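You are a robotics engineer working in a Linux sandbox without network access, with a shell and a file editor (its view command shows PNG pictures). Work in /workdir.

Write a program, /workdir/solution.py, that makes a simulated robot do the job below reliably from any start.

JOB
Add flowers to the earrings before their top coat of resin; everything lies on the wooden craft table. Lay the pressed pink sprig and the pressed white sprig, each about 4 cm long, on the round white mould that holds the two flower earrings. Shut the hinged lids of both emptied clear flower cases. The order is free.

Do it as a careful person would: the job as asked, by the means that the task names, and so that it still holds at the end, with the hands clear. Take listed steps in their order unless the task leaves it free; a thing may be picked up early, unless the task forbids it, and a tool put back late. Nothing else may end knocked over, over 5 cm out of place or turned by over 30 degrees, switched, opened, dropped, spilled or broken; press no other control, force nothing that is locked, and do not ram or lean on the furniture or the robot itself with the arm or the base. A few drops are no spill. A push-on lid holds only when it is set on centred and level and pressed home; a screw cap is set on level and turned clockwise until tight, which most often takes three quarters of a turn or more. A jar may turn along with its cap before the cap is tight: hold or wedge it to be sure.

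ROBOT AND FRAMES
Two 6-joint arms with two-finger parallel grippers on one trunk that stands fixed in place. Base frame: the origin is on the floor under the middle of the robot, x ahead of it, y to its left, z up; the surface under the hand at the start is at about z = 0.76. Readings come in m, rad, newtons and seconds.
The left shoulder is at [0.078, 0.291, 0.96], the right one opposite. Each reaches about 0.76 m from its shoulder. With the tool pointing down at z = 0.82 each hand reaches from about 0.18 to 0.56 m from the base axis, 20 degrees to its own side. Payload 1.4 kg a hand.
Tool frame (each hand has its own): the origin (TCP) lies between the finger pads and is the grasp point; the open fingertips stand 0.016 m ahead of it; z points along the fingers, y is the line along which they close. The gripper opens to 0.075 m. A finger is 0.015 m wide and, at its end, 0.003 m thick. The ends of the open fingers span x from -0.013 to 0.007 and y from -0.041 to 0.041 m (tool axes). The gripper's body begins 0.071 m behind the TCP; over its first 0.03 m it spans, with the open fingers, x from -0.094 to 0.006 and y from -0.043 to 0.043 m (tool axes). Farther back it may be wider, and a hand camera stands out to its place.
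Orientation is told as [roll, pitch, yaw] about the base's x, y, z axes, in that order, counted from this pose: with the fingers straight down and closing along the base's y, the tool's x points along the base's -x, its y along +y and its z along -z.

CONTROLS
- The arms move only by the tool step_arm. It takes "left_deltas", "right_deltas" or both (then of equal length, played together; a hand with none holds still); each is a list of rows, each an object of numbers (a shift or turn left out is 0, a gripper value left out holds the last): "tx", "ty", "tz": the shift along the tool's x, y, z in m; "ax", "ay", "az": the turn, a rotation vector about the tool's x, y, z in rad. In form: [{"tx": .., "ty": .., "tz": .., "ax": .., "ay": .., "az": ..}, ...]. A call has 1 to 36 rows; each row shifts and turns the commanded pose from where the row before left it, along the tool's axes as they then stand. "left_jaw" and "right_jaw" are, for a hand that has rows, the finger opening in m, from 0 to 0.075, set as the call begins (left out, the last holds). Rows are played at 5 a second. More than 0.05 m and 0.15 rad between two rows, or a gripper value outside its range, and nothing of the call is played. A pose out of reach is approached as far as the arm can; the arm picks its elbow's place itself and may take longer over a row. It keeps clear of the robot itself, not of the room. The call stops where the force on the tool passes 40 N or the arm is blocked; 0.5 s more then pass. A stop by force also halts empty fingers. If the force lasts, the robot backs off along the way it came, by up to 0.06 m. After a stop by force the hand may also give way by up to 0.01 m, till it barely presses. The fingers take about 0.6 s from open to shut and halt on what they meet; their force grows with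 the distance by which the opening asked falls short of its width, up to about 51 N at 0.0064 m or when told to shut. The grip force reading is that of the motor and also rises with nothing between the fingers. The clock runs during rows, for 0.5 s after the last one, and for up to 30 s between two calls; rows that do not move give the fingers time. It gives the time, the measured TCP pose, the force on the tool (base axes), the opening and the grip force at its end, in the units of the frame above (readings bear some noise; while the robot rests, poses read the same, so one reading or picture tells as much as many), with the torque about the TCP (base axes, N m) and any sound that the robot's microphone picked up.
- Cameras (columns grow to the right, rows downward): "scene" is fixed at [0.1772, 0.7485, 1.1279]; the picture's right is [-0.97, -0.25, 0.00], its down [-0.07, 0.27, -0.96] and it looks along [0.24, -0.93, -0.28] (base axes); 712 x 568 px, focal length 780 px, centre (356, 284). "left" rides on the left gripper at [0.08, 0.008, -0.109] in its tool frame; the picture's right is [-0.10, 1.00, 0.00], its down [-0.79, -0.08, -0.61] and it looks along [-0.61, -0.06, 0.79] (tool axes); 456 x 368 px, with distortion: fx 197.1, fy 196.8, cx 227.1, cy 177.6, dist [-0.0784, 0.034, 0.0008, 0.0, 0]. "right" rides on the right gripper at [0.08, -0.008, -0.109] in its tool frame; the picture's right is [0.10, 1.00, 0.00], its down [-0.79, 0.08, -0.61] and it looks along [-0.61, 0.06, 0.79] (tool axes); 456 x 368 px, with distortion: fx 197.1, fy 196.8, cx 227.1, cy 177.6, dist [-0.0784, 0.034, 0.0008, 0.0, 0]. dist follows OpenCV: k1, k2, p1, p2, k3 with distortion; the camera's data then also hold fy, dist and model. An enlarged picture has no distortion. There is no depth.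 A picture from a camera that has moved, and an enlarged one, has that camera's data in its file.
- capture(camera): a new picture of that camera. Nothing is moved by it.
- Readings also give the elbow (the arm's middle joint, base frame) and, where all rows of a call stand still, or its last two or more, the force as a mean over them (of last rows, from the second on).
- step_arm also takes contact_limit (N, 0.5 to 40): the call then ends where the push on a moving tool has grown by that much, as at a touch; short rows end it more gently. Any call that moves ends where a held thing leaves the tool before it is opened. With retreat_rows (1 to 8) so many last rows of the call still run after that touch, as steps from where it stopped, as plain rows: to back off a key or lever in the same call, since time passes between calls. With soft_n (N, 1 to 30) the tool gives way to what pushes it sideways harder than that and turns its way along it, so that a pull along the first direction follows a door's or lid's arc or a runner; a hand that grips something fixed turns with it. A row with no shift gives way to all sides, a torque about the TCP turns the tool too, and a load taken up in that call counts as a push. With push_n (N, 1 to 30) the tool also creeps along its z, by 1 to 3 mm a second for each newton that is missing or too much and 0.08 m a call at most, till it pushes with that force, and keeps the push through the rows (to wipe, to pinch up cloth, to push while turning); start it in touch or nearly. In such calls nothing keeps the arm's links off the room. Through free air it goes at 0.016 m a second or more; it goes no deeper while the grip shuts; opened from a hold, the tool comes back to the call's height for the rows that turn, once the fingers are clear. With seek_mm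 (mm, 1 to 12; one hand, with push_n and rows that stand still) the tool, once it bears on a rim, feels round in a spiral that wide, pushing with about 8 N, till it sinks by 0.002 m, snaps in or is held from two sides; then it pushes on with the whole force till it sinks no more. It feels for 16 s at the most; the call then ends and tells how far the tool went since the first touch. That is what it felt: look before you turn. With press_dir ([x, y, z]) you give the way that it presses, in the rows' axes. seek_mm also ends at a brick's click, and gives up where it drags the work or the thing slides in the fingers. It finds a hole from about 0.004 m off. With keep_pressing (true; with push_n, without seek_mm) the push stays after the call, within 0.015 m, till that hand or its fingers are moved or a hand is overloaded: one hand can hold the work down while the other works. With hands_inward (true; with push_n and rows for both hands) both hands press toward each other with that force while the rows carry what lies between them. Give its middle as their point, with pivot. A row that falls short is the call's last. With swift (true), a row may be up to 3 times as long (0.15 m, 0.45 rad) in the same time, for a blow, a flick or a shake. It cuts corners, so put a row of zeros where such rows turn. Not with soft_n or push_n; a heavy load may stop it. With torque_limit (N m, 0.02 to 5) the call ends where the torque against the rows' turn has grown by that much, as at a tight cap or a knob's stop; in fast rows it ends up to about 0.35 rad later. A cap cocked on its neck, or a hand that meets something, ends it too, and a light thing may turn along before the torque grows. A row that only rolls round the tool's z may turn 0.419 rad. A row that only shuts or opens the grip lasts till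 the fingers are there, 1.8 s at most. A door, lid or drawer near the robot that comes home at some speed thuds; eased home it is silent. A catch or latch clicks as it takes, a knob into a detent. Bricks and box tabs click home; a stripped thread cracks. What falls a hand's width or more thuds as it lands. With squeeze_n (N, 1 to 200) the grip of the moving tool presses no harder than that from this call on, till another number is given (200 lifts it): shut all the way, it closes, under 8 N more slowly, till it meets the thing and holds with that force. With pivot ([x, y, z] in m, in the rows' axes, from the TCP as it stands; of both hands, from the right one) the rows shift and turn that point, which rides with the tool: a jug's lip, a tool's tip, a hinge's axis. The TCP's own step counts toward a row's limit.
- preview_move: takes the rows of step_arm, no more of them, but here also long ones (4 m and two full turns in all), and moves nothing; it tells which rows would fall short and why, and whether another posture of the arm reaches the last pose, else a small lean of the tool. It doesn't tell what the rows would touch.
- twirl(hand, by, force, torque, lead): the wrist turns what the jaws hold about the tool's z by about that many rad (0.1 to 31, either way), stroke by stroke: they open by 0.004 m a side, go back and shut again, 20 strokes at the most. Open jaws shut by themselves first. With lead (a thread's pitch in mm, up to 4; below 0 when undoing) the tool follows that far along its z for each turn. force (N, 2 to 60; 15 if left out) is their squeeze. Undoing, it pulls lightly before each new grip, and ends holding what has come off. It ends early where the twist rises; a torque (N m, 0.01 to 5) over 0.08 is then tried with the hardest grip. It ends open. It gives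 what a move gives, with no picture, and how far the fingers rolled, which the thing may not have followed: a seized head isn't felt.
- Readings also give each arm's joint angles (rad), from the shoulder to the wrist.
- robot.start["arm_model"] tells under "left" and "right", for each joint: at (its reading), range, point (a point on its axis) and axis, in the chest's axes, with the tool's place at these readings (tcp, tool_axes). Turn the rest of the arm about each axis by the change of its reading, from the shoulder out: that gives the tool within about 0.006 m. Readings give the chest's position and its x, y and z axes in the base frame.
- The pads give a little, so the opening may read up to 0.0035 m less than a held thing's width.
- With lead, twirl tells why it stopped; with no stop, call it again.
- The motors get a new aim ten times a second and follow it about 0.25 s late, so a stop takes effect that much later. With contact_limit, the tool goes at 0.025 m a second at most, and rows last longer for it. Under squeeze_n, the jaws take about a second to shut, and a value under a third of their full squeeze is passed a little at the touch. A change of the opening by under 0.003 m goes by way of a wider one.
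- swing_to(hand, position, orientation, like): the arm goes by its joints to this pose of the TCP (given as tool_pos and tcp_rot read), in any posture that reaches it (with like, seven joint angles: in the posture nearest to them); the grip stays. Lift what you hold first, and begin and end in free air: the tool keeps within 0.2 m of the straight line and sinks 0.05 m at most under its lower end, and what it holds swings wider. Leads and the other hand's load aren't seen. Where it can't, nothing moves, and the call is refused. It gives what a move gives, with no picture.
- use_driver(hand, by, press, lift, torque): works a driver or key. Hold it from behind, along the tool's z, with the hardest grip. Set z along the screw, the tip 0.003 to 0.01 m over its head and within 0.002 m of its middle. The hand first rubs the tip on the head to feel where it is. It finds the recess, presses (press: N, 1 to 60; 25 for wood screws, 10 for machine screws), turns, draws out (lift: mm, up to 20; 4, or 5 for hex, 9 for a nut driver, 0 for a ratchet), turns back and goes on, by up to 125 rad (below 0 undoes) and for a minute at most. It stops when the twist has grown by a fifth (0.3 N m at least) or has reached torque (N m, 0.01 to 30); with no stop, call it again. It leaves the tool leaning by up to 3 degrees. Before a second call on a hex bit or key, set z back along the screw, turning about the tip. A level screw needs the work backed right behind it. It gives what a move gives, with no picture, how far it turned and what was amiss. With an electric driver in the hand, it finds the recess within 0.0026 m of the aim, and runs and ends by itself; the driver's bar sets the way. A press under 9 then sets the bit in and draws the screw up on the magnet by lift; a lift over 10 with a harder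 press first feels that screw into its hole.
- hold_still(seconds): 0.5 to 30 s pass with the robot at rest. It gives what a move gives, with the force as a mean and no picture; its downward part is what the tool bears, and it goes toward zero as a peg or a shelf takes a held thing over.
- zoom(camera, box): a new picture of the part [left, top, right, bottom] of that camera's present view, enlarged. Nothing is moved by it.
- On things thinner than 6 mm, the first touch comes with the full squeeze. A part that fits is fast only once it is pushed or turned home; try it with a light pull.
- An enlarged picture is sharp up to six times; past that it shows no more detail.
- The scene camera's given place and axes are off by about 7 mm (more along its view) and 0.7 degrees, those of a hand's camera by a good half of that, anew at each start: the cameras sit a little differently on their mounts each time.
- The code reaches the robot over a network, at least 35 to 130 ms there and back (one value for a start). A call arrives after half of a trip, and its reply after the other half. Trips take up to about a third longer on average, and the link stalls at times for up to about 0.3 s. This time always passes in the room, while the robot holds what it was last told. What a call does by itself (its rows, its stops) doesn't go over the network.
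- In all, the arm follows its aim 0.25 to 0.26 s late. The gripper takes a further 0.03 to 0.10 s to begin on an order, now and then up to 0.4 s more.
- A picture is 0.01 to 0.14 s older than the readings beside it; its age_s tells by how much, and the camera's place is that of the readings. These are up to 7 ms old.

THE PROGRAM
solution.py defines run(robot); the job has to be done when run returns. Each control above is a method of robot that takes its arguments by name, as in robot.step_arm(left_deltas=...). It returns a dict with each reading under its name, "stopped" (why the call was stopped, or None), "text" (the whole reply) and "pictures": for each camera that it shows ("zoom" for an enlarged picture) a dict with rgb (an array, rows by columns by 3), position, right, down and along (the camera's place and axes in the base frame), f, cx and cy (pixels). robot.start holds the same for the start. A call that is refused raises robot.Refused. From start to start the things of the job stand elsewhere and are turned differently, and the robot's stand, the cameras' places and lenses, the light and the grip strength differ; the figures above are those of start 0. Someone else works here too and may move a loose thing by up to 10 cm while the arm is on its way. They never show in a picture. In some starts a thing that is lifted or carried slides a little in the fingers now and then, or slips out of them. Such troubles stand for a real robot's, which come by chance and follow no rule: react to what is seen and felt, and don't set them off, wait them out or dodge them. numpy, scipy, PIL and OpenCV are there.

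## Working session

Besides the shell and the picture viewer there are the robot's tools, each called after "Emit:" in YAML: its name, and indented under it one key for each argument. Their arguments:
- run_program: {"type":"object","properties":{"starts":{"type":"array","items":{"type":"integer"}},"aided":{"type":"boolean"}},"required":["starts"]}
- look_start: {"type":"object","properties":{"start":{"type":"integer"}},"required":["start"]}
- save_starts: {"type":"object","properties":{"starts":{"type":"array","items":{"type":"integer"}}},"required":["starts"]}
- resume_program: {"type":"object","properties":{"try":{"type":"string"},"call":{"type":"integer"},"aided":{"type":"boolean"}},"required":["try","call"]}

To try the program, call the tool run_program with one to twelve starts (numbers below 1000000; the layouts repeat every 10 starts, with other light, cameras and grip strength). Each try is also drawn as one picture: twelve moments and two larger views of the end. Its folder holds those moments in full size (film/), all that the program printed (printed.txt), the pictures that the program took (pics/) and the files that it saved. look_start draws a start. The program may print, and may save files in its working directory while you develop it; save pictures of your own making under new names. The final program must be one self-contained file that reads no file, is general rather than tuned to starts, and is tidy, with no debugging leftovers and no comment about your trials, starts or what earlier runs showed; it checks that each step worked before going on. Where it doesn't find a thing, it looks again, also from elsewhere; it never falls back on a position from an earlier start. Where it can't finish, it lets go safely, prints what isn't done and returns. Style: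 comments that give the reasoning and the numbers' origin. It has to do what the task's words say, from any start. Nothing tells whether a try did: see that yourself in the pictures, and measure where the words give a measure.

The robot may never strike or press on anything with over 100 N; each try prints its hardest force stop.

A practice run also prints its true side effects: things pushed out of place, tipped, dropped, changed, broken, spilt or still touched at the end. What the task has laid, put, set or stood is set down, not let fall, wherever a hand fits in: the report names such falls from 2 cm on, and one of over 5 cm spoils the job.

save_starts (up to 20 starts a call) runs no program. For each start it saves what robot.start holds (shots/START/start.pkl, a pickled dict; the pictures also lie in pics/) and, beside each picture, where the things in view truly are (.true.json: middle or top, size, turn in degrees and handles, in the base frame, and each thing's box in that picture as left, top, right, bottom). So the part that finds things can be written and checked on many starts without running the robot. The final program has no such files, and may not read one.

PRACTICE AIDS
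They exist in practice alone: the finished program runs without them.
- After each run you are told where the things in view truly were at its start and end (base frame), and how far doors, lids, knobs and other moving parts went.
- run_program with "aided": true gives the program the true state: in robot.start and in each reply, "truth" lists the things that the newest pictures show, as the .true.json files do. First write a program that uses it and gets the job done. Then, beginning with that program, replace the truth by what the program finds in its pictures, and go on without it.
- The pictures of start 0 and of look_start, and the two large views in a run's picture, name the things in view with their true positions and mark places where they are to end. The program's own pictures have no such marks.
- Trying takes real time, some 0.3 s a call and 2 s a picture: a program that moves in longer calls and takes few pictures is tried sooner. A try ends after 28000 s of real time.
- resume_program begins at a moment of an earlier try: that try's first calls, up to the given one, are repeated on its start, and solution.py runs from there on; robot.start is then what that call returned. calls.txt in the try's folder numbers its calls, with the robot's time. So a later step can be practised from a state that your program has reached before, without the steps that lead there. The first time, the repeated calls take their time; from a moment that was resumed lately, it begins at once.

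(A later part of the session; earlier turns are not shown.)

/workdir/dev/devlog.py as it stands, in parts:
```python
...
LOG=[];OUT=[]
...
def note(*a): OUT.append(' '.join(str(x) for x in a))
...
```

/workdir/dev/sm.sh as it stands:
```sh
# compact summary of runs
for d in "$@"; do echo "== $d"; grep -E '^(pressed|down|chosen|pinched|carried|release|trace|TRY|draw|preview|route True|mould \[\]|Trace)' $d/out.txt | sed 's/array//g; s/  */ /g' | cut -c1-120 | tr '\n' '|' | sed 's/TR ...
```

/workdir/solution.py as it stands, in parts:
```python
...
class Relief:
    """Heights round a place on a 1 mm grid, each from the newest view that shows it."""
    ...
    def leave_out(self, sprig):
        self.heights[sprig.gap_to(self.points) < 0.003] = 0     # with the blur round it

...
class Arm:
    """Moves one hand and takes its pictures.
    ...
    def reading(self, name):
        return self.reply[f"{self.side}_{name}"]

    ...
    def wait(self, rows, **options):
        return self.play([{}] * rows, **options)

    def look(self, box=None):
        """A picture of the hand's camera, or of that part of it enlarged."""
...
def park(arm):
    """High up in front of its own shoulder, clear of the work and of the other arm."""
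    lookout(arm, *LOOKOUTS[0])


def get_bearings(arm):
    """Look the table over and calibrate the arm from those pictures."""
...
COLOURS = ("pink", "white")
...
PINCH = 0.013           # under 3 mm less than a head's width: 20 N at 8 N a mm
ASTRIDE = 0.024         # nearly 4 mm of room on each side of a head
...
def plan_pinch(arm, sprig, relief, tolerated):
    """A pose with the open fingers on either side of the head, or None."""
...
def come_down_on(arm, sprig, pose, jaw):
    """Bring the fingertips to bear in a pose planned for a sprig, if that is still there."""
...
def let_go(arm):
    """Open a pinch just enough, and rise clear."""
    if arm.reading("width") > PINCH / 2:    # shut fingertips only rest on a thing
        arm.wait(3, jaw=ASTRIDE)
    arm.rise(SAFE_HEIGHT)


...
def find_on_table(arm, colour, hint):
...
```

Emit:
run_program:
  starts: [30,31,32,33,34,35,36,37,38,39]

```text
start 30: the program ran to its end; ended at 198 s after 150 calls; force stops 0; side effects: none; picture: runs/016_start30/film.png
truly, at the start (base frame, m): pressed sprig middle [0.289, -0.282, 0.761], turned -4.0 degrees; round silicone mould middle [0.5, -0.3, 0.765], turned -90.0 degrees; pressed sprig middle [0.442, -0.214, 0.761], turned 122.0 degrees; pink flower case lid middle [0.49, 0.105, 0.803], turned to 110.0 degrees (shut 0.0, open 125.0); white flower case lid middle [0.485, 0.205, 0.803], turned to 110.0 degrees (shut 0.0, open 125.0); white flower case middle [0.445, 0.205, 0.767], turned -90.0 degrees; pink flower case middle [0.45, 0.105, 0.767], turned -90.0 degrees; tweezers middle [0.47, -0.078, 0.764], turned 7.0 degrees; tweezer leaf middle [0.461, -0.074, 0.764], turned to -0.0 degrees (shut 0.0, open 5.0); flower dish middle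 [0.455, -0.005, 0.767], turned -90.0 degrees; teardrop mould middle [0.48, 0.31, 0.764], turned -90.0 degrees; agate palette middle [0.507, -0.219, 0.763], turned -90.0 degrees; flower earring middle [0.505, -0.282, 0.769], turned -90.0 degrees; silicone spatula middle [0.581, 0.317, 0.764], turned -20.0 degrees; flower earring middle [0.502, -0.318, 0.769], turned -90.0 degrees; nozzle collar middle [0.565, -0.301, 0.779], turned 48.0 degrees
truly, at the end (base frame, m): pressed sprig middle [0.503, -0.287, 0.772], turned 68.0 degrees; round silicone mould middle [0.5, -0.297, 0.765], turned -90.0 degrees; pressed sprig middle [0.505, -0.311, 0.772], turned -177.0 degrees; pink flower case lid middle [0.443, 0.104, 0.775], turned to -0.0 degrees (shut 0.0, open 125.0); white flower case lid middle [0.439, 0.205, 0.775], turned to -0.0 degrees (shut 0.0, open 125.0); white flower case middle [0.44, 0.205, 0.767], turned -90.0 degrees; teardrop mould middle [0.48, 0.31, 0.764], turned -90.0 degrees; flower earring middle [0.502, -0.315, 0.769], turned -90.0 degrees; flower earring middle [0.505, -0.279, 0.769], turned -90.0 degrees; pointed cap middle [0.47, -0.465, 0.784], turned -90.0 degrees; agate palette middle [0.507, -0.219, 0.763], turned -90.0 degrees; pink flower case middle [0.444, 0.104, 0.767], turned -90.0 degrees; nozzle collar middle [0.565, -0.301, 0.779], turned 48.0 degrees; silicone spatula middle [0.581, 0.317, 0.764], turned -20.0 degrees; tweezers middle [0.47, -0.078, 0.764], turned 7.0 degrees; tweezer leaf middle [0.461, -0.074, 0.764], turned to -0.0 degrees (shut 0.0, open 5.0)
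truly, parts that move: pink flower case lid turns from 0 (shut) to 125 (open) degrees: 110 at the start, -0 to 110 on the way, -0 at the end; white flower case lid turns from 0 (shut) to 125 (open) degrees: 110 at the start, -0 to 110 on the way, -0 at the end; tweezer leaf turns from 0 (shut) to 5 (open) degrees: -0 at the start, -0 to -0 on the way, -0 at the end; thirty second key slides from 0 (shut) to 2 (open) mm: -0 at the start, -0 to -0 on the way, -0 at the end; sixty second key slides from 0 (shut) to 2 (open) mm: -0 at the start, -0 to -0 on the way, -0 at the end; two minute key slides from 0 (shut) to 2 (open) mm: -0 at the start, -0 to -0 on the way, -0 at the end; lamp drawer slides from 0 (shut) to 125 (open) mm: 0 at the start, 0 to 0 on the way, 0 at the end; stop key slides from 0 (shut) to 2 (open) mm: -0 at the start, -0 to -0 on the way, -0 at the end
Done.

start 31: the program ran to its end; ended at 170 s after 134 calls; force stops 0; side effects: none; picture: runs/016_start31/film.png
truly, at the start (base frame, m): pressed sprig middle [0.222, -0.086, 0.761], turned -98.0 degrees; round silicone mould middle [0.5, -0.25, 0.765], turned -90.0 degrees; pressed sprig middle [0.383, -0.168, 0.761], turned 21.0 degrees; pink flower case lid middle [0.49, 0.155, 0.803], turned to 110.0 degrees (shut 0.0, open 125.0); white flower case lid middle [0.485, 0.255, 0.803], turned to 110.0 degrees (shut 0.0, open 125.0); tweezers middle [0.47, -0.028, 0.764], turned 7.0 degrees; tweezer leaf middle [0.461, -0.024, 0.764], turned to -0.0 degrees (shut 0.0, open 5.0); pink flower case middle [0.45, 0.155, 0.767], turned -90.0 degrees; white flower case middle [0.445, 0.255, 0.767], turned -90.0 degrees; flower dish middle [0.455, 0.045, 0.767],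 turned -90.0 degrees; agate palette middle [0.507, -0.169, 0.763], turned -90.0 degrees; flower earring middle [0.505, -0.232, 0.769], turned -90.0 degrees; flower earring middle [0.502, -0.268, 0.769], turned -90.0 degrees; teardrop mould middle [0.48, 0.36, 0.764], turned -90.0 degrees; nozzle collar middle [0.565, -0.251, 0.779], turned 48.0 degrees; silicone spatula middle [0.581, 0.367, 0.764], turned -20.0 degrees
truly, at the end (base frame, m): pressed sprig middle [0.491, -0.24, 0.772], turned -138.0 degrees; round silicone mould middle [0.5, -0.25, 0.765], turned -90.0 degrees; pressed sprig middle [0.517, -0.262, 0.772], turned 93.0 degrees; pink flower case lid middle [0.444, 0.155, 0.775], turned to -0.0 degrees (shut 0.0, open 125.0); white flower case lid middle [0.44, 0.255, 0.775], turned to -0.0 degrees (shut 0.0, open 125.0); white flower case middle [0.441, 0.255, 0.767], turned -90.0 degrees; pointed cap middle [0.47, -0.415, 0.784], turned -90.0 degrees; teardrop mould middle [0.48, 0.36, 0.764], turned -90.0 degrees; flower earring middle [0.502, -0.268, 0.769], turned -90.0 degrees; flower earring middle [0.505, -0.232, 0.769], turned -90.0 degrees; pink flower case middle [0.445, 0.155, 0.767], turned -90.0 degrees; agate palette middle [0.507, -0.169, 0.763], turned -90.0 degrees; finished ring middle [0.465, -0.507, 0.765], turned -70.0 degrees; trinket dish middle [0.465, -0.525, 0.767], turned -90.0 degrees; nozzle collar middle [0.565, -0.251, 0.779], turned 48.0 degrees; finished ring middle [0.464, -0.542, 0.765], turned -10.0 degrees
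truly, parts that move: pink flower case lid turns from 0 (shut) to 125 (open) degrees: 110 at the start, -0 to 110 on the way, -0 at the end; white flower case lid turns from 0 (shut) to 125 (open) degrees: 110 at the start, -0 to 110 on the way, -0 at the end; tweezer leaf turns from 0 (shut) to 5 (open) degrees: -0 at the start, -0 to -0 on the way, -0 at the end; thirty second key slides from 0 (shut) to 2 (open) mm: -0 at the start, -0 to -0 on the way, -0 at the end; sixty second key slides from 0 (shut) to 2 (open) mm: -0 at the start, -0 to -0 on the way, -0 at the end; lamp drawer slides from 0 (shut) to 125 (open) mm: 0 at the start, 0 to 0 on the way, 0 at the end
Done.

start 32: the program ran to its end; ended at 170 s after 127 calls; force stops 0; side effects: none; picture: runs/016_start32/film.png
truly, at the start (base frame, m): pressed sprig middle [0.317, -0.283, 0.761], turned -140.0 degrees; round silicone mould middle [0.5, -0.3, 0.765], turned -90.0 degrees; pressed sprig middle [0.361, -0.273, 0.761], turned 5.0 degrees; pink flower case lid middle [0.49, 0.105, 0.803], turned to 110.0 degrees (shut 0.0, open 125.0); white flower case lid middle [0.485, 0.205, 0.803], turned to 110.0 degrees (shut 0.0, open 125.0); pink flower case middle [0.45, 0.105, 0.767], turned -90.0 degrees; white flower case middle [0.445, 0.205, 0.767], turned -90.0 degrees; flower dish middle [0.455, -0.005, 0.767], turned -90.0 degrees; tweezer leaf middle [0.461, -0.074, 0.764], turned to -0.0 degrees (shut 0.0, open 5.0); tweezers middle [0.47, -0.078, 0.764], turned 7.0 degrees; teardrop mould middle [0.48, 0.31, 0.764], turned -90.0 degrees; agate palette middle [0.507, -0.219, 0.763], turned -90.0 degrees; flower earring middle [0.505, -0.282, 0.769], turned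 -90.0 degrees; silicone spatula middle [0.581, 0.317, 0.764], turned -20.0 degrees; flower earring middle [0.502, -0.318, 0.769], turned -90.0 degrees; thirty second key middle [0.698, 0.132, 0.847], slid to -0.0 (shut 0.0, open 0.002)
truly, at the end (base frame, m): pressed sprig middle [0.5, -0.288, 0.772], turned -179.0 degrees; round silicone mould middle [0.5, -0.3, 0.765], turned -90.0 degrees; pressed sprig middle [0.501, -0.314, 0.772], turned 1.0 degrees; pink flower case lid middle [0.442, 0.104, 0.775], turned to -0.0 degrees (shut 0.0, open 125.0); white flower case lid middle [0.439, 0.205, 0.775], turned to -0.0 degrees (shut 0.0, open 125.0); flower earring middle [0.502, -0.318, 0.769], turned -90.0 degrees; white flower case middle [0.441, 0.205, 0.767], turned -90.0 degrees; flower earring middle [0.505, -0.282, 0.769], turned -90.0 degrees; teardrop mould middle [0.48, 0.31, 0.764], turned -90.0 degrees; pointed cap middle [0.47, -0.465, 0.784], turned -90.0 degrees; agate palette middle [0.507, -0.219, 0.763], turned -90.0 degrees; nozzle collar middle [0.565, -0.301, 0.779], turned 48.0 degrees; pink flower case middle [0.443, 0.104, 0.767], turned -90.0 degrees; tweezers middle [0.47, -0.078, 0.764], turned 7.0 degrees; finished ring middle [0.465, -0.557, 0.765], turned -70.0 degrees; tweezer leaf middle [0.461, -0.074, 0.764], turned to -0.0 degrees (shut 0.0, open 5.0)
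truly, parts that move: pink flower case lid turns from 0 (shut) to 125 (open) degrees: 110 at the start, -0 to 110 on the way, -0 at the end; white flower case lid turns from 0 (shut) to 125 (open) degrees: 110 at the start, -0 to 110 on the way, -0 at the end; tweezer leaf turns from 0 (shut) to 5 (open) degrees: -0 at the start, -0 to -0 on the way, -0 at the end; thirty second key slides from 0 (shut) to 2 (open) mm: -0 at the start, -0 to -0 on the way, -0 at the end; sixty second key slides from 0 (shut) to 2 (open) mm: -0 at the start, -0 to -0 on the way, -0 at the end; two minute key slides from 0 (shut) to 2 (open) mm: -0 at the start, -0 to -0 on the way, -0 at the end; lamp drawer slides from 0 (shut) to 125 (open) mm: 0 at the start, 0 to 0 on the way, 0 at the end; stop key slides from 0 (shut) to 2 (open) mm: -0 at the start, -0 to -0 on the way, -0 at the end
Done.

start 33: the program ran to its end; ended at 161 s after 126 calls; force stops 0; side effects: none; picture: runs/016_start33/film.png
truly, at the start (base frame, m): pressed sprig middle [0.384, -0.294, 0.761], turned 103.0 degrees; round silicone mould middle [0.5, -0.35, 0.765], turned -90.0 degrees; pressed sprig middle [0.271, -0.189, 0.761], turned 137.0 degrees; pink flower case lid middle [0.49, 0.055, 0.803], turned to 110.0 degrees (shut 0.0, open 125.0); white flower case lid middle [0.485, 0.155, 0.803], turned to 110.0 degrees (shut 0.0, open 125.0); tweezers middle [0.47, -0.128, 0.764], turned 7.0 degrees; tweezer leaf middle [0.461, -0.124, 0.764], turned to -0.0 degrees (shut 0.0, open 5.0); flower dish middle [0.455, -0.055, 0.767], turned -90.0 degrees; pink flower case middle [0.45, 0.055, 0.767], turned -90.0 degrees; white flower case middle [0.445, 0.155, 0.767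], turned -90.0 degrees; agate palette middle [0.507, -0.269, 0.763], turned -90.0 degrees; flower earring middle [0.505, -0.332, 0.769], turned -90.0 degrees; flower earring middle [0.502, -0.368, 0.769], turned -90.0 degrees; teardrop mould middle [0.48, 0.26, 0.764], turned -90.0 degrees; nozzle collar middle [0.565, -0.351, 0.779], turned 48.0 degrees; stir stick middle [0.66, -0.105, 0.762], turned 6.0 degrees
truly, at the end (base frame, m): pressed sprig middle [0.509, -0.367, 0.772], turned -146.0 degrees; round silicone mould middle [0.5, -0.35, 0.765], turned -90.0 degrees; pressed sprig middle [0.503, -0.339, 0.772], turned 176.0 degrees; pink flower case lid middle [0.443, 0.055, 0.775], turned to -0.0 degrees (shut 0.0, open 125.0); white flower case lid middle [0.439, 0.155, 0.775], turned to -0.0 degrees (shut 0.0, open 125.0); flower earring middle [0.505, -0.333, 0.769], turned -90.0 degrees; flower earring middle [0.502, -0.368, 0.769], turned -90.0 degrees; teardrop mould middle [0.48, 0.26, 0.764], turned -90.0 degrees; agate palette middle [0.507, -0.269, 0.763], turned -90.0 degrees; white flower case middle [0.441, 0.155, 0.767], turned -90.0 degrees; pointed cap middle [0.47, -0.515, 0.784], turned -90.0 degrees; tweezers middle [0.47, -0.128, 0.764], turned 7.0 degrees; tweezer leaf middle [0.461, -0.124, 0.764], turned to -0.0 degrees (shut 0.0, open 5.0); nozzle collar middle [0.565, -0.351, 0.779], turned 48.0 degrees; silicone spatula middle [0.581, 0.267, 0.764], turned -20.0 degrees; flower dish middle [0.455, -0.055, 0.767], turned -90.0 degrees
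truly, parts that move: pink flower case lid turns from 0 (shut) to 125 (open) degrees: 110 at the start, -0 to 110 on the way, -0 at the end; white flower case lid turns from 0 (shut) to 125 (open) degrees: 110 at the start, -0 to 110 on the way, -0 at the end; tweezer leaf turns from 0 (shut) to 5 (open) degrees: -0 at the start, -0 to -0 on the way, -0 at the end; thirty second key slides from 0 (shut) to 2 (open) mm: -0 at the start, -0 to -0 on the way, -0 at the end; sixty second key slides from 0 (shut) to 2 (open) mm: -0 at the start, -0 to -0 on the way, -0 at the end; two minute key slides from 0 (shut) to 2 (open) mm: -0 at the start, -0 to -0 on the way, -0 at the end; lamp drawer slides from 0 (shut) to 125 (open) mm: 0 at the start, 0 to 0 on the way, 0 at the end; stop key slides from 0 (shut) to 2 (open) mm: -0 at the start, -0 to -0 on the way, -0 at the end
Done.

start 34: the program ran to its end; ended at 181 s after 147 calls; force stops 0; side effects: none; picture: runs/016_start34/film.png
truly, at the start (base frame, m): pressed sprig middle [0.43, -0.211, 0.761], turned -176.0 degrees; round silicone mould middle [0.5, -0.3, 0.765], turned -90.0 degrees; pressed sprig middle [0.224, -0.187, 0.761], turned -177.0 degrees; pink flower case lid middle [0.49, 0.105, 0.803], turned to 110.0 degrees (shut 0.0, open 125.0); white flower case lid middle [0.485, 0.205, 0.803], turned to 110.0 degrees (shut 0.0, open 125.0); white flower case middle [0.445, 0.205, 0.767], turned -90.0 degrees; pink flower case middle [0.45, 0.105, 0.767], turned -90.0 degrees; pointed cap middle [0.47, -0.465, 0.784], turned -90.0 degrees; flower dish middle [0.455, -0.005, 0.767], turned -90.0 degrees; finished ring middle [0.465, -0.557, 0.765], turned -70.0 degrees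; teardrop mould middle [0.48, 0.31, 0.764], turned -90.0 degrees; trinket dish middle [0.465, -0.575, 0.767], turned -90.0 degrees; finished ring middle [0.464, -0.592, 0.765], turned -10.0 degrees; flower earring middle [0.502, -0.318, 0.769], turned -90.0 degrees; torch button middle [0.422, -0.685, 0.773], slid to -0.0 (shut 0.0, open 0.002); tweezer leaf middle [0.461, -0.074, 0.764], turned to -0.0 degrees (shut 0.0, open 5.0)
truly, at the end (base frame, m): pressed sprig middle [0.501, -0.285, 0.772], turned -178.0 degrees; round silicone mould middle [0.5, -0.3, 0.765], turned -90.0 degrees; pressed sprig middle [0.502, -0.315, 0.772], turned -179.0 degrees; pink flower case lid middle [0.444, 0.104, 0.775], turned to -0.0 degrees (shut 0.0, open 125.0); white flower case lid middle [0.44, 0.206, 0.775], turned to -0.0 degrees (shut 0.0, open 125.0); teardrop mould middle [0.48, 0.31, 0.764], turned -90.0 degrees; white flower case middle [0.441, 0.206, 0.767], turned -89.0 degrees; flower earring middle [0.502, -0.318, 0.769], turned -90.0 degrees; flower earring middle [0.505, -0.282, 0.769], turned -90.0 degrees; pointed cap middle [0.47, -0.465, 0.784], turned -90.0 degrees; agate palette middle [0.507, -0.219, 0.763], turned -90.0 degrees; pink flower case middle [0.446, 0.104, 0.767], turned -90.0 degrees; silicone spatula middle [0.581, 0.317, 0.764], turned -20.0 degrees; nozzle collar middle [0.565, -0.301, 0.779], turned 48.0 degrees; tweezers middle [0.47, -0.078, 0.764], turned 7.0 degrees; tweezer leaf middle [0.461, -0.074, 0.764], turned to -0.0 degrees (shut 0.0, open 5.0)
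truly, parts that move: pink flower case lid turns from 0 (shut) to 125 (open) degrees: 110 at the start, -0 to 110 on the way, -0 at the end; white flower case lid turns from 0 (shut) to 125 (open) degrees: 110 at the start, -0 to 110 on the way, -0 at the end; torch button slides from 0 (shut) to 2 (open) mm: -0 at the start, -0 to -0 on the way, -0 at the end; tweezer leaf turns from 0 (shut) to 5 (open) degrees: -0 at the start, -0 to -0 on the way, -0 at the end; thirty second key slides from 0 (shut) to 2 (open) mm: -0 at the start, -0 to -0 on the way, -0 at the end; sixty second key slides from 0 (shut) to 2 (open) mm: -0 at the start, -0 to -0 on the way, -0 at the end; two minute key slides from 0 (shut) to 2 (open) mm: -0 at the start, -0 to -0 on the way, -0 at the end; stop key slides from 0 (shut) to 2 (open) mm: -0 at the start, -0 to -0 on the way, -0 at the end
Done.

start 35: the program ran to its end; ended at 200 s after 158 calls; force stops 0; side effects: none; picture: runs/016_start35/film.png
truly, at the start (base frame, m): pressed sprig middle [0.415, -0.008, 0.761], turned -43.0 degrees; round silicone mould middle [0.55, -0.25, 0.765], turned -90.0 degrees; pressed sprig middle [0.468, -0.242, 0.761], turned -81.0 degrees; pink flower case lid middle [0.54, 0.155, 0.803], turned to 110.0 degrees (shut 0.0, open 125.0); white flower case lid middle [0.535, 0.255, 0.803], turned to 110.0 degrees (shut 0.0, open 125.0); white flower case middle [0.495, 0.255, 0.767], turned -90.0 degrees; pink flower case middle [0.5, 0.155, 0.767], turned -90.0 degrees; tweezers middle [0.52, -0.028, 0.764], turned 7.0 degrees; tweezer leaf middle [0.511, -0.024, 0.764], turned to -0.0 degrees (shut 0.0, open 5.0); teardrop mould middle [0.53, 0.36, 0.764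], turned -90.0 degrees; flower dish middle [0.505, 0.045, 0.767], turned -90.0 degrees; agate palette middle [0.557, -0.169, 0.763], turned -90.0 degrees; flower earring middle [0.555, -0.232, 0.769], turned -90.0 degrees; flower earring middle [0.552, -0.268, 0.769], turned -90.0 degrees; silicone spatula middle [0.631, 0.367, 0.764], turned -20.0 degrees; nozzle collar middle [0.615, -0.251, 0.779], turned 48.0 degrees
truly, at the end (base frame, m): pressed sprig middle [0.564, -0.245, 0.772], turned -72.0 degrees; round silicone mould middle [0.55, -0.25, 0.765], turned -90.0 degrees; pressed sprig middle [0.542, -0.257, 0.772], turned -84.0 degrees; pink flower case lid middle [0.495, 0.154, 0.775], turned to -0.0 degrees (shut 0.0, open 125.0); white flower case lid middle [0.487, 0.255, 0.775], turned to -0.0 degrees (shut 0.0, open 125.0); white flower case middle [0.488, 0.255, 0.767], turned -90.0 degrees; pointed cap middle [0.52, -0.415, 0.784], turned -90.0 degrees; teardrop mould middle [0.53, 0.36, 0.764], turned -90.0 degrees; flower earring middle [0.552, -0.268, 0.769], turned -90.0 degrees; pink flower case middle [0.496, 0.154, 0.767], turned -90.0 degrees; flower earring middle [0.555, -0.232, 0.769], turned -90.0 degrees; finished ring middle [0.515, -0.507, 0.765], turned -70.0 degrees; agate palette middle [0.557, -0.169, 0.763], turned -90.0 degrees; trinket dish middle [0.515, -0.525, 0.767], turned -90.0 degrees; finished ring middle [0.514, -0.542, 0.765], turned -10.0 degrees; nozzle collar middle [0.615, -0.251, 0.779], turned 48.0 degrees
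truly, parts that move: pink flower case lid turns from 0 (shut) to 125 (open) degrees: 110 at the start, -0 to 110 on the way, -0 at the end; white flower case lid turns from 0 (shut) to 125 (open) degrees: 110 at the start, -0 to 110 on the way, -0 at the end; tweezer leaf turns from 0 (shut) to 5 (open) degrees: -0 at the start, -0 to -0 on the way, -0 at the end; sixty second key slides from 0 (shut) to 2 (open) mm: -0 at the start, -0 to -0 on the way, -0 at the end; two minute key slides from 0 (shut) to 2 (open) mm: -0 at the start, -0 to -0 on the way, -0 at the end; lamp drawer slides from 0 (shut) to 125 (open) mm: 0 at the start, 0 to 0 on the way, 0 at the end; thirty second key slides from 0 (shut) to 2 (open) mm: -0 at the start, -0 to -0 on the way, -0 at the end
Done.

start 36: the program ran to its end; ended at 198 s after 144 calls; force stops 0; side effects: none; picture: runs/016_start36/film.png
truly, at the start (base frame, m): pressed sprig middle [0.297, -0.184, 0.761], turned 72.0 degrees; round silicone mould middle [0.55, -0.3, 0.765], turned -90.0 degrees; pressed sprig middle [0.378, -0.285, 0.761], turned -101.0 degrees; pink flower case lid middle [0.54, 0.105, 0.803], turned to 110.0 degrees (shut 0.0, open 125.0); white flower case lid middle [0.535, 0.205, 0.803], turned to 110.0 degrees (shut 0.0, open 125.0); tweezers middle [0.52, -0.078, 0.764], turned 7.0 degrees; tweezer leaf middle [0.511, -0.074, 0.764], turned to -0.0 degrees (shut 0.0, open 5.0); flower dish middle [0.505, -0.005, 0.767], turned -90.0 degrees; agate palette middle [0.557, -0.219, 0.763], turned -90.0 degrees; white flower case middle [0.495, 0.205, 0.767], turned -90.0 degrees; pink flower case middle [0.5, 0.105, 0.767], turned -90.0 degrees; flower earring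 middle [0.555, -0.282, 0.769], turned -90.0 degrees; flower earring middle [0.552, -0.318, 0.769], turned -90.0 degrees; teardrop mould middle [0.53, 0.31, 0.764], turned -90.0 degrees; nozzle collar middle [0.615, -0.301, 0.779], turned 48.0 degrees; pointed cap middle [0.52, -0.465, 0.784], turned -90.0 degrees
truly, at the end (base frame, m): pressed sprig middle [0.539, -0.3, 0.772], turned 93.0 degrees; round silicone mould middle [0.548, -0.3, 0.765], turned -90.0 degrees; pressed sprig middle [0.56, -0.296, 0.772], turned -76.0 degrees; pink flower case lid middle [0.496, 0.105, 0.775], turned to -0.0 degrees (shut 0.0, open 125.0); white flower case lid middle [0.491, 0.204, 0.775], turned to -0.0 degrees (shut 0.0, open 125.0); white flower case middle [0.492, 0.204, 0.767], turned -89.0 degrees; teardrop mould middle [0.53, 0.31, 0.764], turned -90.0 degrees; flower earring middle [0.549, -0.318, 0.769], turned -90.0 degrees; flower earring middle [0.553, -0.282, 0.769], turned -90.0 degrees; pointed cap middle [0.52, -0.465, 0.784], turned -90.0 degrees; agate palette middle [0.557, -0.219, 0.763], turned -90.0 degrees; pink flower case middle [0.498, 0.105, 0.767], turned -90.0 degrees; tweezers middle [0.52, -0.078, 0.764], turned 7.0 degrees; tweezer leaf middle [0.511, -0.074, 0.764], turned to -0.0 degrees (shut 0.0, open 5.0); nozzle collar middle [0.615, -0.301, 0.779], turned 48.0 degrees; finished ring middle [0.515, -0.557, 0.765], turned -70.0 degrees
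truly, parts that move: pink flower case lid turns from 0 (shut) to 125 (open) degrees: 110 at the start, -0 to 110 on the way, -0 at the end; white flower case lid turns from 0 (shut) to 125 (open) degrees: 110 at the start, -0 to 110 on the way, -0 at the end; tweezer leaf turns from 0 (shut) to 5 (open) degrees: -0 at the start, -0 to -0 on the way, -0 at the end; thirty second key slides from 0 (shut) to 2 (open) mm: -0 at the start, -0 to -0 on the way, -0 at the end; sixty second key slides from 0 (shut) to 2 (open) mm: -0 at the start, -0 to -0 on the way, -0 at the end; two minute key slides from 0 (shut) to 2 (open) mm: -0 at the start, -0 to -0 on the way, -0 at the end; lamp drawer slides from 0 (shut) to 125 (open) mm: 0 at the start, 0 to 0 on the way, 0 at the end; stop key slides from 0 (shut) to 2 (open) mm: -0 at the start, -0 to -0 on the way, -0 at the end
Done.

start 37: the program ran to its end; ended at 161 s after 126 calls; force stops 0; side effects: none; picture: runs/016_start37/film.png
truly, at the start (base frame, m): pressed sprig middle [0.426, -0.19, 0.761], turned -159.0 degrees; round silicone mould middle [0.5, -0.3, 0.765], turned -90.0 degrees; pressed sprig middle [0.288, -0.402, 0.761], turned -85.0 degrees; pink flower case lid middle [0.49, 0.105, 0.803], turned to 110.0 degrees (shut 0.0, open 125.0); white flower case lid middle [0.485, 0.205, 0.803], turned to 110.0 degrees (shut 0.0, open 125.0); white flower case middle [0.445, 0.205, 0.767], turned -90.0 degrees; pink flower case middle [0.45, 0.105, 0.767], turned -90.0 degrees; teardrop mould middle [0.48, 0.31, 0.764], turned -90.0 degrees; flower dish middle [0.455, -0.005, 0.767], turned -90.0 degrees; tweezers middle [0.47, -0.078, 0.764], turned 7.0 degrees;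 tweezer leaf middle [0.461, -0.074, 0.764], turned to -0.0 degrees (shut 0.0, open 5.0); agate palette middle [0.507, -0.219, 0.763], turned -90.0 degrees; silicone spatula middle [0.581, 0.317, 0.764], turned -20.0 degrees; flower earring middle [0.505, -0.282, 0.769], turned -90.0 degrees; flower earring middle [0.502, -0.318, 0.769], turned -90.0 degrees; thirty second key middle [0.698, 0.132, 0.847], slid to -0.0 (shut 0.0, open 0.002)
truly, at the end (base frame, m): pressed sprig middle [0.501, -0.29, 0.772], turned -178.0 degrees; round silicone mould middle [0.5, -0.3, 0.765], turned -89.0 degrees; pressed sprig middle [0.497, -0.314, 0.772], turned -13.0 degrees; pink flower case lid middle [0.444, 0.105, 0.775], turned to -0.0 degrees (shut 0.0, open 125.0); white flower case lid middle [0.437, 0.205, 0.775], turned to -0.0 degrees (shut 0.0, open 125.0); white flower case middle [0.438, 0.205, 0.767], turned -90.0 degrees; flower earring middle [0.502, -0.318, 0.769], turned -89.0 degrees; teardrop mould middle [0.48, 0.31, 0.764], turned -90.0 degrees; flower earring middle [0.505, -0.282, 0.769], turned -90.0 degrees; pointed cap middle [0.47, -0.465, 0.784], turned -90.0 degrees; agate palette middle [0.507, -0.219, 0.763], turned -90.0 degrees; nozzle collar middle [0.565, -0.301, 0.779], turned 48.0 degrees; pink flower case middle [0.445, 0.105, 0.767], turned -91.0 degrees; tweezers middle [0.47, -0.078, 0.764], turned 7.0 degrees; finished ring middle [0.465, -0.557, 0.765], turned -70.0 degrees; tweezer leaf middle [0.461, -0.074, 0.764], turned to -0.0 degrees (shut 0.0, open 5.0)
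truly, parts that move: pink flower case lid turns from 0 (shut) to 125 (open) degrees: 110 at the start, -0 to 110 on the way, -0 at the end; white flower case lid turns from 0 (shut) to 125 (open) degrees: 110 at the start, -0 to 110 on the way, -0 at the end; tweezer leaf turns from 0 (shut) to 5 (open) degrees: -0 at the start, -0 to -0 on the way, -0 at the end; thirty second key slides from 0 (shut) to 2 (open) mm: -0 at the start, -0 to -0 on the way, -0 at the end; sixty second key slides from 0 (shut) to 2 (open) mm: -0 at the start, -0 to -0 on the way, -0 at the end; two minute key slides from 0 (shut) to 2 (open) mm: -0 at the start, -0 to -0 on the way, -0 at the end; lamp drawer slides from 0 (shut) to 125 (open) mm: 0 at the start, 0 to 0 on the way, 0 at the end; stop key slides from 0 (shut) to 2 (open) mm: -0 at the start, -0 to -0 on the way, -0 at the end
Done.

start 38: the program ran to its end; ended at 166 s after 129 calls; force stops 0; side effects: none; picture: runs/016_start38/film.png
truly, at the start (base frame, m): pressed sprig middle [0.305, -0.152, 0.761], turned 121.0 degrees; round silicone mould middle [0.5, -0.3, 0.765], turned -90.0 degrees; pressed sprig middle [0.374, -0.135, 0.761], turned 152.0 degrees; pink flower case lid middle [0.49, 0.105, 0.803], turned to 110.0 degrees (shut 0.0, open 125.0); white flower case lid middle [0.485, 0.205, 0.803], turned to 110.0 degrees (shut 0.0, open 125.0); tweezers middle [0.47, -0.078, 0.764], turned 7.0 degrees; tweezer leaf middle [0.461, -0.074, 0.764], turned to -0.0 degrees (shut 0.0, open 5.0); white flower case middle [0.445, 0.205, 0.767], turned -90.0 degrees; flower dish middle [0.455, -0.005, 0.767], turned -90.0 degrees; pink flower case middle [0.45, 0.105, 0.767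], turned -90.0 degrees; teardrop mould middle [0.48, 0.31, 0.764], turned -90.0 degrees; agate palette middle [0.507, -0.219, 0.763], turned -90.0 degrees; flower earring middle [0.505, -0.282, 0.769], turned -90.0 degrees; flower earring middle [0.502, -0.318, 0.769], turned -90.0 degrees; silicone spatula middle [0.581, 0.317, 0.764], turned -20.0 degrees; nozzle collar middle [0.565, -0.301, 0.779], turned 48.0 degrees
truly, at the end (base frame, m): pressed sprig middle [0.488, -0.294, 0.772], turned 64.0 degrees; round silicone mould middle [0.496, -0.299, 0.765], turned -91.0 degrees; pressed sprig middle [0.513, -0.303, 0.772], turned -104.0 degrees; pink flower case lid middle [0.443, 0.103, 0.775], turned to -0.0 degrees (shut 0.0, open 125.0); white flower case lid middle [0.44, 0.205, 0.775], turned to -0.0 degrees (shut 0.0, open 125.0); teardrop mould middle [0.48, 0.31, 0.764], turned -90.0 degrees; white flower case middle [0.441, 0.205, 0.767], turned -90.0 degrees; flower earring middle [0.497, -0.317, 0.769], turned -91.0 degrees; flower earring middle [0.501, -0.281, 0.769], turned -91.0 degrees; agate palette middle [0.507, -0.219, 0.763], turned -90.0 degrees; pink flower case middle [0.445, 0.103, 0.767], turned -91.0 degrees; silicone spatula middle [0.581, 0.317, 0.764], turned -20.0 degrees; nozzle collar middle [0.565, -0.301, 0.779], turned 48.0 degrees; tweezers middle [0.47, -0.078, 0.764], turned 7.0 degrees; tweezer leaf middle [0.461, -0.074, 0.764], turned to -0.0 degrees (shut 0.0, open 5.0); finished ring middle [0.465, -0.557, 0.765], turned -70.0 degrees
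truly, parts that move: pink flower case lid turns from 0 (shut) to 125 (open) degrees: 110 at the start, -0 to 110 on the way, -0 at the end; white flower case lid turns from 0 (shut) to 125 (open) degrees: 110 at the start, -0 to 110 on the way, -0 at the end; tweezer leaf turns from 0 (shut) to 5 (open) degrees: -0 at the start, -0 to -0 on the way, -0 at the end; sixty second key slides from 0 (shut) to 2 (open) mm: -0 at the start, -0 to -0 on the way, -0 at the end; two minute key slides from 0 (shut) to 2 (open) mm: -0 at the start, -0 to -0 on the way, -0 at the end; lamp drawer slides from 0 (shut) to 125 (open) mm: 0 at the start, 0 to 0 on the way, 0 at the end
Done.

start 39: the program ran to its end; ended at 177 s after 127 calls; force stops 0; side effects: none; picture: runs/016_start39/film.png
truly, at the start (base frame, m): pressed sprig middle [0.401, -0.273, 0.761], turned 150.0 degrees; round silicone mould middle [0.55, -0.25, 0.765], turned -90.0 degrees; pressed sprig middle [0.254, -0.178, 0.761], turned -1.0 degrees; pink flower case lid middle [0.54, 0.155, 0.803], turned to 110.0 degrees (shut 0.0, open 125.0); white flower case lid middle [0.535, 0.255, 0.803], turned to 110.0 degrees (shut 0.0, open 125.0); tweezers middle [0.52, -0.028, 0.764], turned 7.0 degrees; tweezer leaf middle [0.511, -0.024, 0.764], turned to -0.0 degrees (shut 0.0, open 5.0); flower dish middle [0.505, 0.045, 0.767], turned -90.0 degrees; agate palette middle [0.557, -0.169, 0.763], turned -90.0 degrees; pink flower case middle [0.5, 0.155, 0.767], turned -90.0 degrees; flower earring middle [0.555, -0.232, 0.769], turned -90.0 degrees; white flower case middle [0.495, 0.255, 0.767], turned -90.0 degrees; flower earring middle [0.552, -0.268, 0.769], turned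 -90.0 degrees; nozzle collar middle [0.615, -0.251, 0.779], turned 48.0 degrees; teardrop mould middle [0.53, 0.36, 0.764], turned -90.0 degrees; pointed cap middle [0.52, -0.415, 0.784], turned -90.0 degrees
truly, at the end (base frame, m): pressed sprig middle [0.532, -0.256, 0.772], turned -77.0 degrees; round silicone mould middle [0.55, -0.25, 0.765], turned -90.0 degrees; pressed sprig middle [0.566, -0.246, 0.772], turned 116.0 degrees; pink flower case lid middle [0.494, 0.155, 0.775], turned to -0.0 degrees (shut 0.0, open 125.0); white flower case lid middle [0.489, 0.255, 0.775], turned to -0.0 degrees (shut 0.0, open 125.0); white flower case middle [0.49, 0.255, 0.767], turned -89.0 degrees; pointed cap middle [0.52, -0.415, 0.784], turned -90.0 degrees; teardrop mould middle [0.53, 0.36, 0.764], turned -90.0 degrees; flower earring middle [0.552, -0.268, 0.769], turned -90.0 degrees; pink flower case middle [0.495, 0.155, 0.767], turned -90.0 degrees; flower earring middle [0.555, -0.232, 0.769], turned -90.0 degrees; finished ring middle [0.515, -0.507, 0.765], turned -70.0 degrees; trinket dish middle [0.515, -0.525, 0.767], turned -90.0 degrees; agate palette middle [0.557, -0.169, 0.763], turned -90.0 degrees; finished ring middle [0.515, -0.542, 0.765], turned -10.0 degrees; nozzle collar middle [0.615, -0.251, 0.779], turned 48.0 degrees
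truly, parts that move: pink flower case lid turns from 0 (shut) to 125 (open) degrees: 110 at the start, -0 to 110 on the way, -0 at the end; white flower case lid turns from 0 (shut) to 125 (open) degrees: 110 at the start, -0 to 110 on the way, -0 at the end; tweezer leaf turns from 0 (shut) to 5 (open) degrees: -0 at the start, -0 to -0 on the way, -0 at the end; lamp drawer slides from 0 (shut) to 125 (open) mm: 0 at the start, 0 to 0 on the way, 0 at the end; thirty second key slides from 0 (shut) to 2 (open) mm: -0 at the start, -0 to -0 on the way, -0 at the end; sixty second key slides from 0 (shut) to 2 (open) mm: -0 at the start, -0 to -0 on the way, -0 at the end; two minute key slides from 0 (shut) to 2 (open) mm: -0 at the start, -0 to -0 on the way, -0 at the end
Done.
```

```bash
cd /workdir && sh dev/sm.sh runs/016_* | sed 's/preview right hand would fall short[^|]*/PV/g; s/ lean 0.0//g; s/pressed True/P/g; s/ None//g; s/chosen //g' | tr '\n' ' ' | sed 's/== runs/\n/g; s/  */ /g' | cut -c1-640
```

```text
/016_start30 P 0.0133|P 0.0146| TRY pink 0 False|0.1 wrist -9|down True [ 0.4 0.1 -1.3]|pinched 0.0134 2.4| TRY white 0 False|0.7 wrist -75|down True [-0.3 -0.8 -1. ]|pinched 0.0158 24.9|0.0 wrist 2|carried 0.0158 24.3|release 25.2 [ 2.1 -0.5 -1. ]| TRY pink 1 False|0.2 wrist 27|down True [ 0.7 -0.3 -1.2]|pinched 0.015 18.5|0.4 wrist 43|carried 0.015 18.4|release 18.5 [ 2.7 -0.7 1.6]| 
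/016_start31 P 0.0158|P 0.0162| TRY pink 0 False|PV|PV|PV|PV|PV|PV|PV|4.0 wrist -9|down True [ 0.6 -0.7 0.7]|pinched 0.0157 20.5|0.0 wrist -1|carried 0.0157 20.5|release 20.4 [1.2 1.4 0.8]| TRY white 0 False|0.0 wrist -5|down True [ 1. -0.7 -1.4]|pinched 0.0152 12.3|0.7 wrist 59|carried 0.0152 12.3|release 12.6 [1.7 1. 0.4]| 
/016_start32 P 0.0152|P 0.0157| TRY pink 0 False|0.3 wrist 37|down True [ 0.3 0.4 -0.7]|pinched 0.0157 26.3|0.0 wrist -2|carried 0.0157 26.6|release 26.0 [ 1.1 -0.2 1.4]| TRY white 0 False|0.0 wrist -1|down True [ 0.3 0.4 -0.6]|pinched 0.0158 27.0|0.2 wrist 2|carried 0.0158 26.0|release 26.9 [ 0.2 -0.8 0.2]| 
/016_start33 P 0.0163|P 0.0177| TRY pink 0 False|0.7 wrist -83|down True [ 0.2 -0.4 -0. ]|pinched 0.0146 14.3|0.0 wrist 2|carried 0.0146 14.9|release 14.6 [ 1.8 -1.4 1.1]| TRY white 0 False|0.7 wrist -77|down True [ 0.3 -0.1 0.6]|pinched 0.0158 20.6|0.0 wrist -2|carried 0.0158 21.0|release 20.9 [ 1.5 -0.6 1. ]| 
/016_start34 P 0.0147|P 0.0166| TRY pink 0 False|0.1 wrist -12|down True [ 0.5 -0.4 -1.4]|pinched 0.0129 0.1| TRY white 0 False|2.3 wrist -36|down True [ 0.1 -0.8 -0.4]|pinched 0.0159 21.0|0.0 wrist 2|carried 0.0159 21.3|release 21.1 [ 1. -1.5 2. ]| TRY pink 1 False|0.2 wrist -27|down True [ 1.1 -0.8 -1.2]|pinched 0.0156 21.1|0.0 wrist -2|carried 0.0156 21.3|release 20.8 [1.3 1.8 0.4]| 
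/016_start35 P 0.0139|P 0.0141| TRY pink 0 False|0.7 wrist -82|down True [-0. -0.9 1.1]|pinched 0.0141 8.3|1.0 wrist -88|carried 0.013 0.1 stopped in row 9 (right hand): the held thing left the tool; the commanded pose is now the measured on|release 0.1 [-95.9 159.3 16. ]| TRY white 0 False|0.8 wrist -88|down True [-0.1 -0.8 -1.7]|pinched 0.0157 17.7|0.9 wrist -73|carried 0.0157 18.0|release 17.9 [2.2 2. 0.9]| TRY pink 1 False|0.7 wrist 79|down True [ 1.8 -0. 0.6]|pinched 0.0159 18.2|2.2 wrist 106|carried 0.0159 17.9|release 18.2 [1.3 1.5 1.2]| 
/016_start36 P 0.0137|P 0.0143| TRY pink 0 False|0.4 wrist 41|down True [1.7 0.2 0. ]|pinched 0.0155 26.4|0.8 wrist 88|carried 0.0155 27.3|release 27.2 [0.5 1.4 0.7]| TRY white 0 False|0.7 wrist 76| TRY white 1 False|0.6 wrist 65|down True [ 0.7 -0.4 -0.3]|pinched 0.0157 26.6|1.1 wrist 106|carried 0.0157 27.3|release 27.2 [0.8 1.6 0.9]| 
/016_start37 P 0.015|P 0.015| TRY pink 0 False|0.0 wrist 1|down True [ 1.4 0.1 -1.2]|pinched 0.0158 28.3|0.0 wrist -2|carried 0.0158 28.4|release 28.3 [ 2.3 -1.1 1.9]| TRY white 0 False|0.5 wrist -57|down True [ 1.3 -1.2 -0.2]|pinched 0.0156 30.4|0.3 wrist -13|carried 0.0156 29.9|release 30.3 [ 2.7 -1.2 0.8]| 
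/016_start38 P 0.0144|P 0.0154| TRY pink 0 False|0.8 wrist 86|down True [0.1 1.4 0.3]|pinched 0.0158 23.4|0.5 wrist 58|carried 0.0158 23.1|release 23.0 [ 1.8 -0.4 1. ]| TRY white 0 False|0.5 wrist -58|down True [ 0.3 -0. -0.6]|pinched 0.0158 23.0|0.8 wrist 77|carried 0.0158 22.8|release 22.5 [ 2. -0.2 -1.4]| 
/016_start39 P 0.0141|P 0.0142| TRY pink 0 False|0.3 wrist -39|down True [-0.1 0. -0.6]|pinched 0.0156 32.0|0.7 wrist 76|carried 0.0147 22.1|release 22.2 [ 0.8 -0.3 1.7]| TRY white 0 False|0.3 wrist -35|down True [0.4 0.2 1. ]|pinched 0.0155 32.6|1.2 wrist 103|carried 0.0155 32.0|release 32.1 [2. 0.9 0.7]| 
```

```bash
cd /workdir && for s in 30 34 35; do echo == $s; grep -E "^sprig pink.*0.761|mv pinch|mv holding|mv carry|^TRY" runs/016_start$s/out.txt | sed 's/lag.*F \[/F [/; s/  */ /g' | cut -c1-150 | awk '/TRY white/{s=1} /TRY pink/{s=0} !s' | head -9; done
```

```text
== 30
TRY pink 0 False
sprig pink [ 0.3121 -0.2836 0.761 ] 0.284 175 0.145
sprig pink [ 0.3117 -0.2844 0.761 ] 0.334 174 0.162
 mv pinch r 118.2 tip [ 0.3134 -0.2848 -0.0014] F [-1.72, -0.13, 6.86] w 0.0134 2.4 
TRY pink 1 False
sprig pink [ 0.3021 -0.2832 0.761 ] 0.293 211 0.142
sprig pink [ 0.3021 -0.2836 0.761 ] 0.322 212 0.15
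 mv pinch r 176.7 tip [ 0.3027 -0.2814 -0.0012] F [-1.17, 0.03, 6.91] w 0.015 18.7 
 mv pinch r 178.6 tip [ 0.299 -0.2817 0.0283] F [-0.5, 0.0, -2.4] w 0.015 18.5 
== 34
TRY pink 0 False
sprig pink [ 0.4202 -0.2136 0.761 ] 0.299 1 0.111
sprig pink [ 0.4198 -0.2152 0.761 ] 0.343 1 0.139
 mv pinch r 107.1 tip [ 0.4217 -0.2155 -0.0013] F [2.17, 1.17, 4.57] w 0.0129 0.1 
TRY pink 1 False
sprig pink [ 0.4058 -0.2164 0.761 ] 0.286 346 0.144
sprig pink [ 0.405 -0.2172 0.761 ] 0.313 346 0.136
 mv pinch r 163.4 tip [ 0.4065 -0.2187 -0.0011] F [1.02, 0.27, 4.51] w 0.0156 21.6 
 mv pinch r 165.1 tip [ 0.4015 -0.2199 0.0258] F [-3.1, 0.5, -1.1] w 0.0156 21.1 
== 35
TRY pink 0 False
sprig pink [ 0.4283 -0.017 0.761 ] 0.264 135 0.157
sprig pink [ 0.4287 -0.0174 0.761 ] 0.318 135 0.177
 mv pinch r 112.4 tip [ 0.4284 -0.0188 0.0008] F [-1.65, -0.86, 3.27] w 0.0141 8.1 
 mv pinch r 114.2 tip [ 0.4239 -0.0215 0.0229] F [-0.5, -0.2, -2.5] w 0.0141 8.3 
 mv carry r 117.2 tip [ 0.4448 -0.1089 0.027 ] F [-3.8, -0.9, -1.3] w 0.013 0.1 stopped in row 9 (right hand): the held thing left the tool; the comma
TRY pink 1 False
sprig pink [ 0.4178 -0.0939 0.761 ] 0.153 109 0.164
sprig pink [ 0.4162 -0.0939 0.761 ] 0.176 110 0.173
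```

```bash
cd /workdir && cp -r src src_v16 && cat src/[abcd]_*.py | grep -v '# DEV' > final_v16.py && cat > dev/e9.py <<'EOF'


def run(robot):
    global PAD
    left,arm=Arm(robot,'left'),Arm(robot,'right')
    park(left);get_bearings(arm)
    S={c:None for c in COLOURS}
    for n in range(48):
        c=COLOURS[n%2];two=(n//2)%2;px=(0.001,-0.001,-0.003)[(n//4)%3]
        s=S[c]=find_on_table(arm,c,S[c])
        if s is None: continue
        arm.look();arm.views=arm.views[:6]+arm.views[-3:]
        PAD=(px,0,0)
        relief=Relief(arm.views,s.place,0.12);relief.leave_out(s)
        pose=plan_pinch(arm,s,relief,2)
        if pose and come_down_on(arm,s,pose,ASTRIDE):
            if two: arm.wait(2,jaw=0.0175)
            arm.wait(5,jaw=PINCH);w,f=arm.reading('width'),arm.reading('grasp_force')
            note('EXP',c,two,px,w,f)
        let_go(arm)
        del LOG[1:]
EOF
cat src/[abcd]_*.py dev/e9.py dev/devlog.py > solution.py && python3 -m py_compile solution.py
```

```text
(no output)
```

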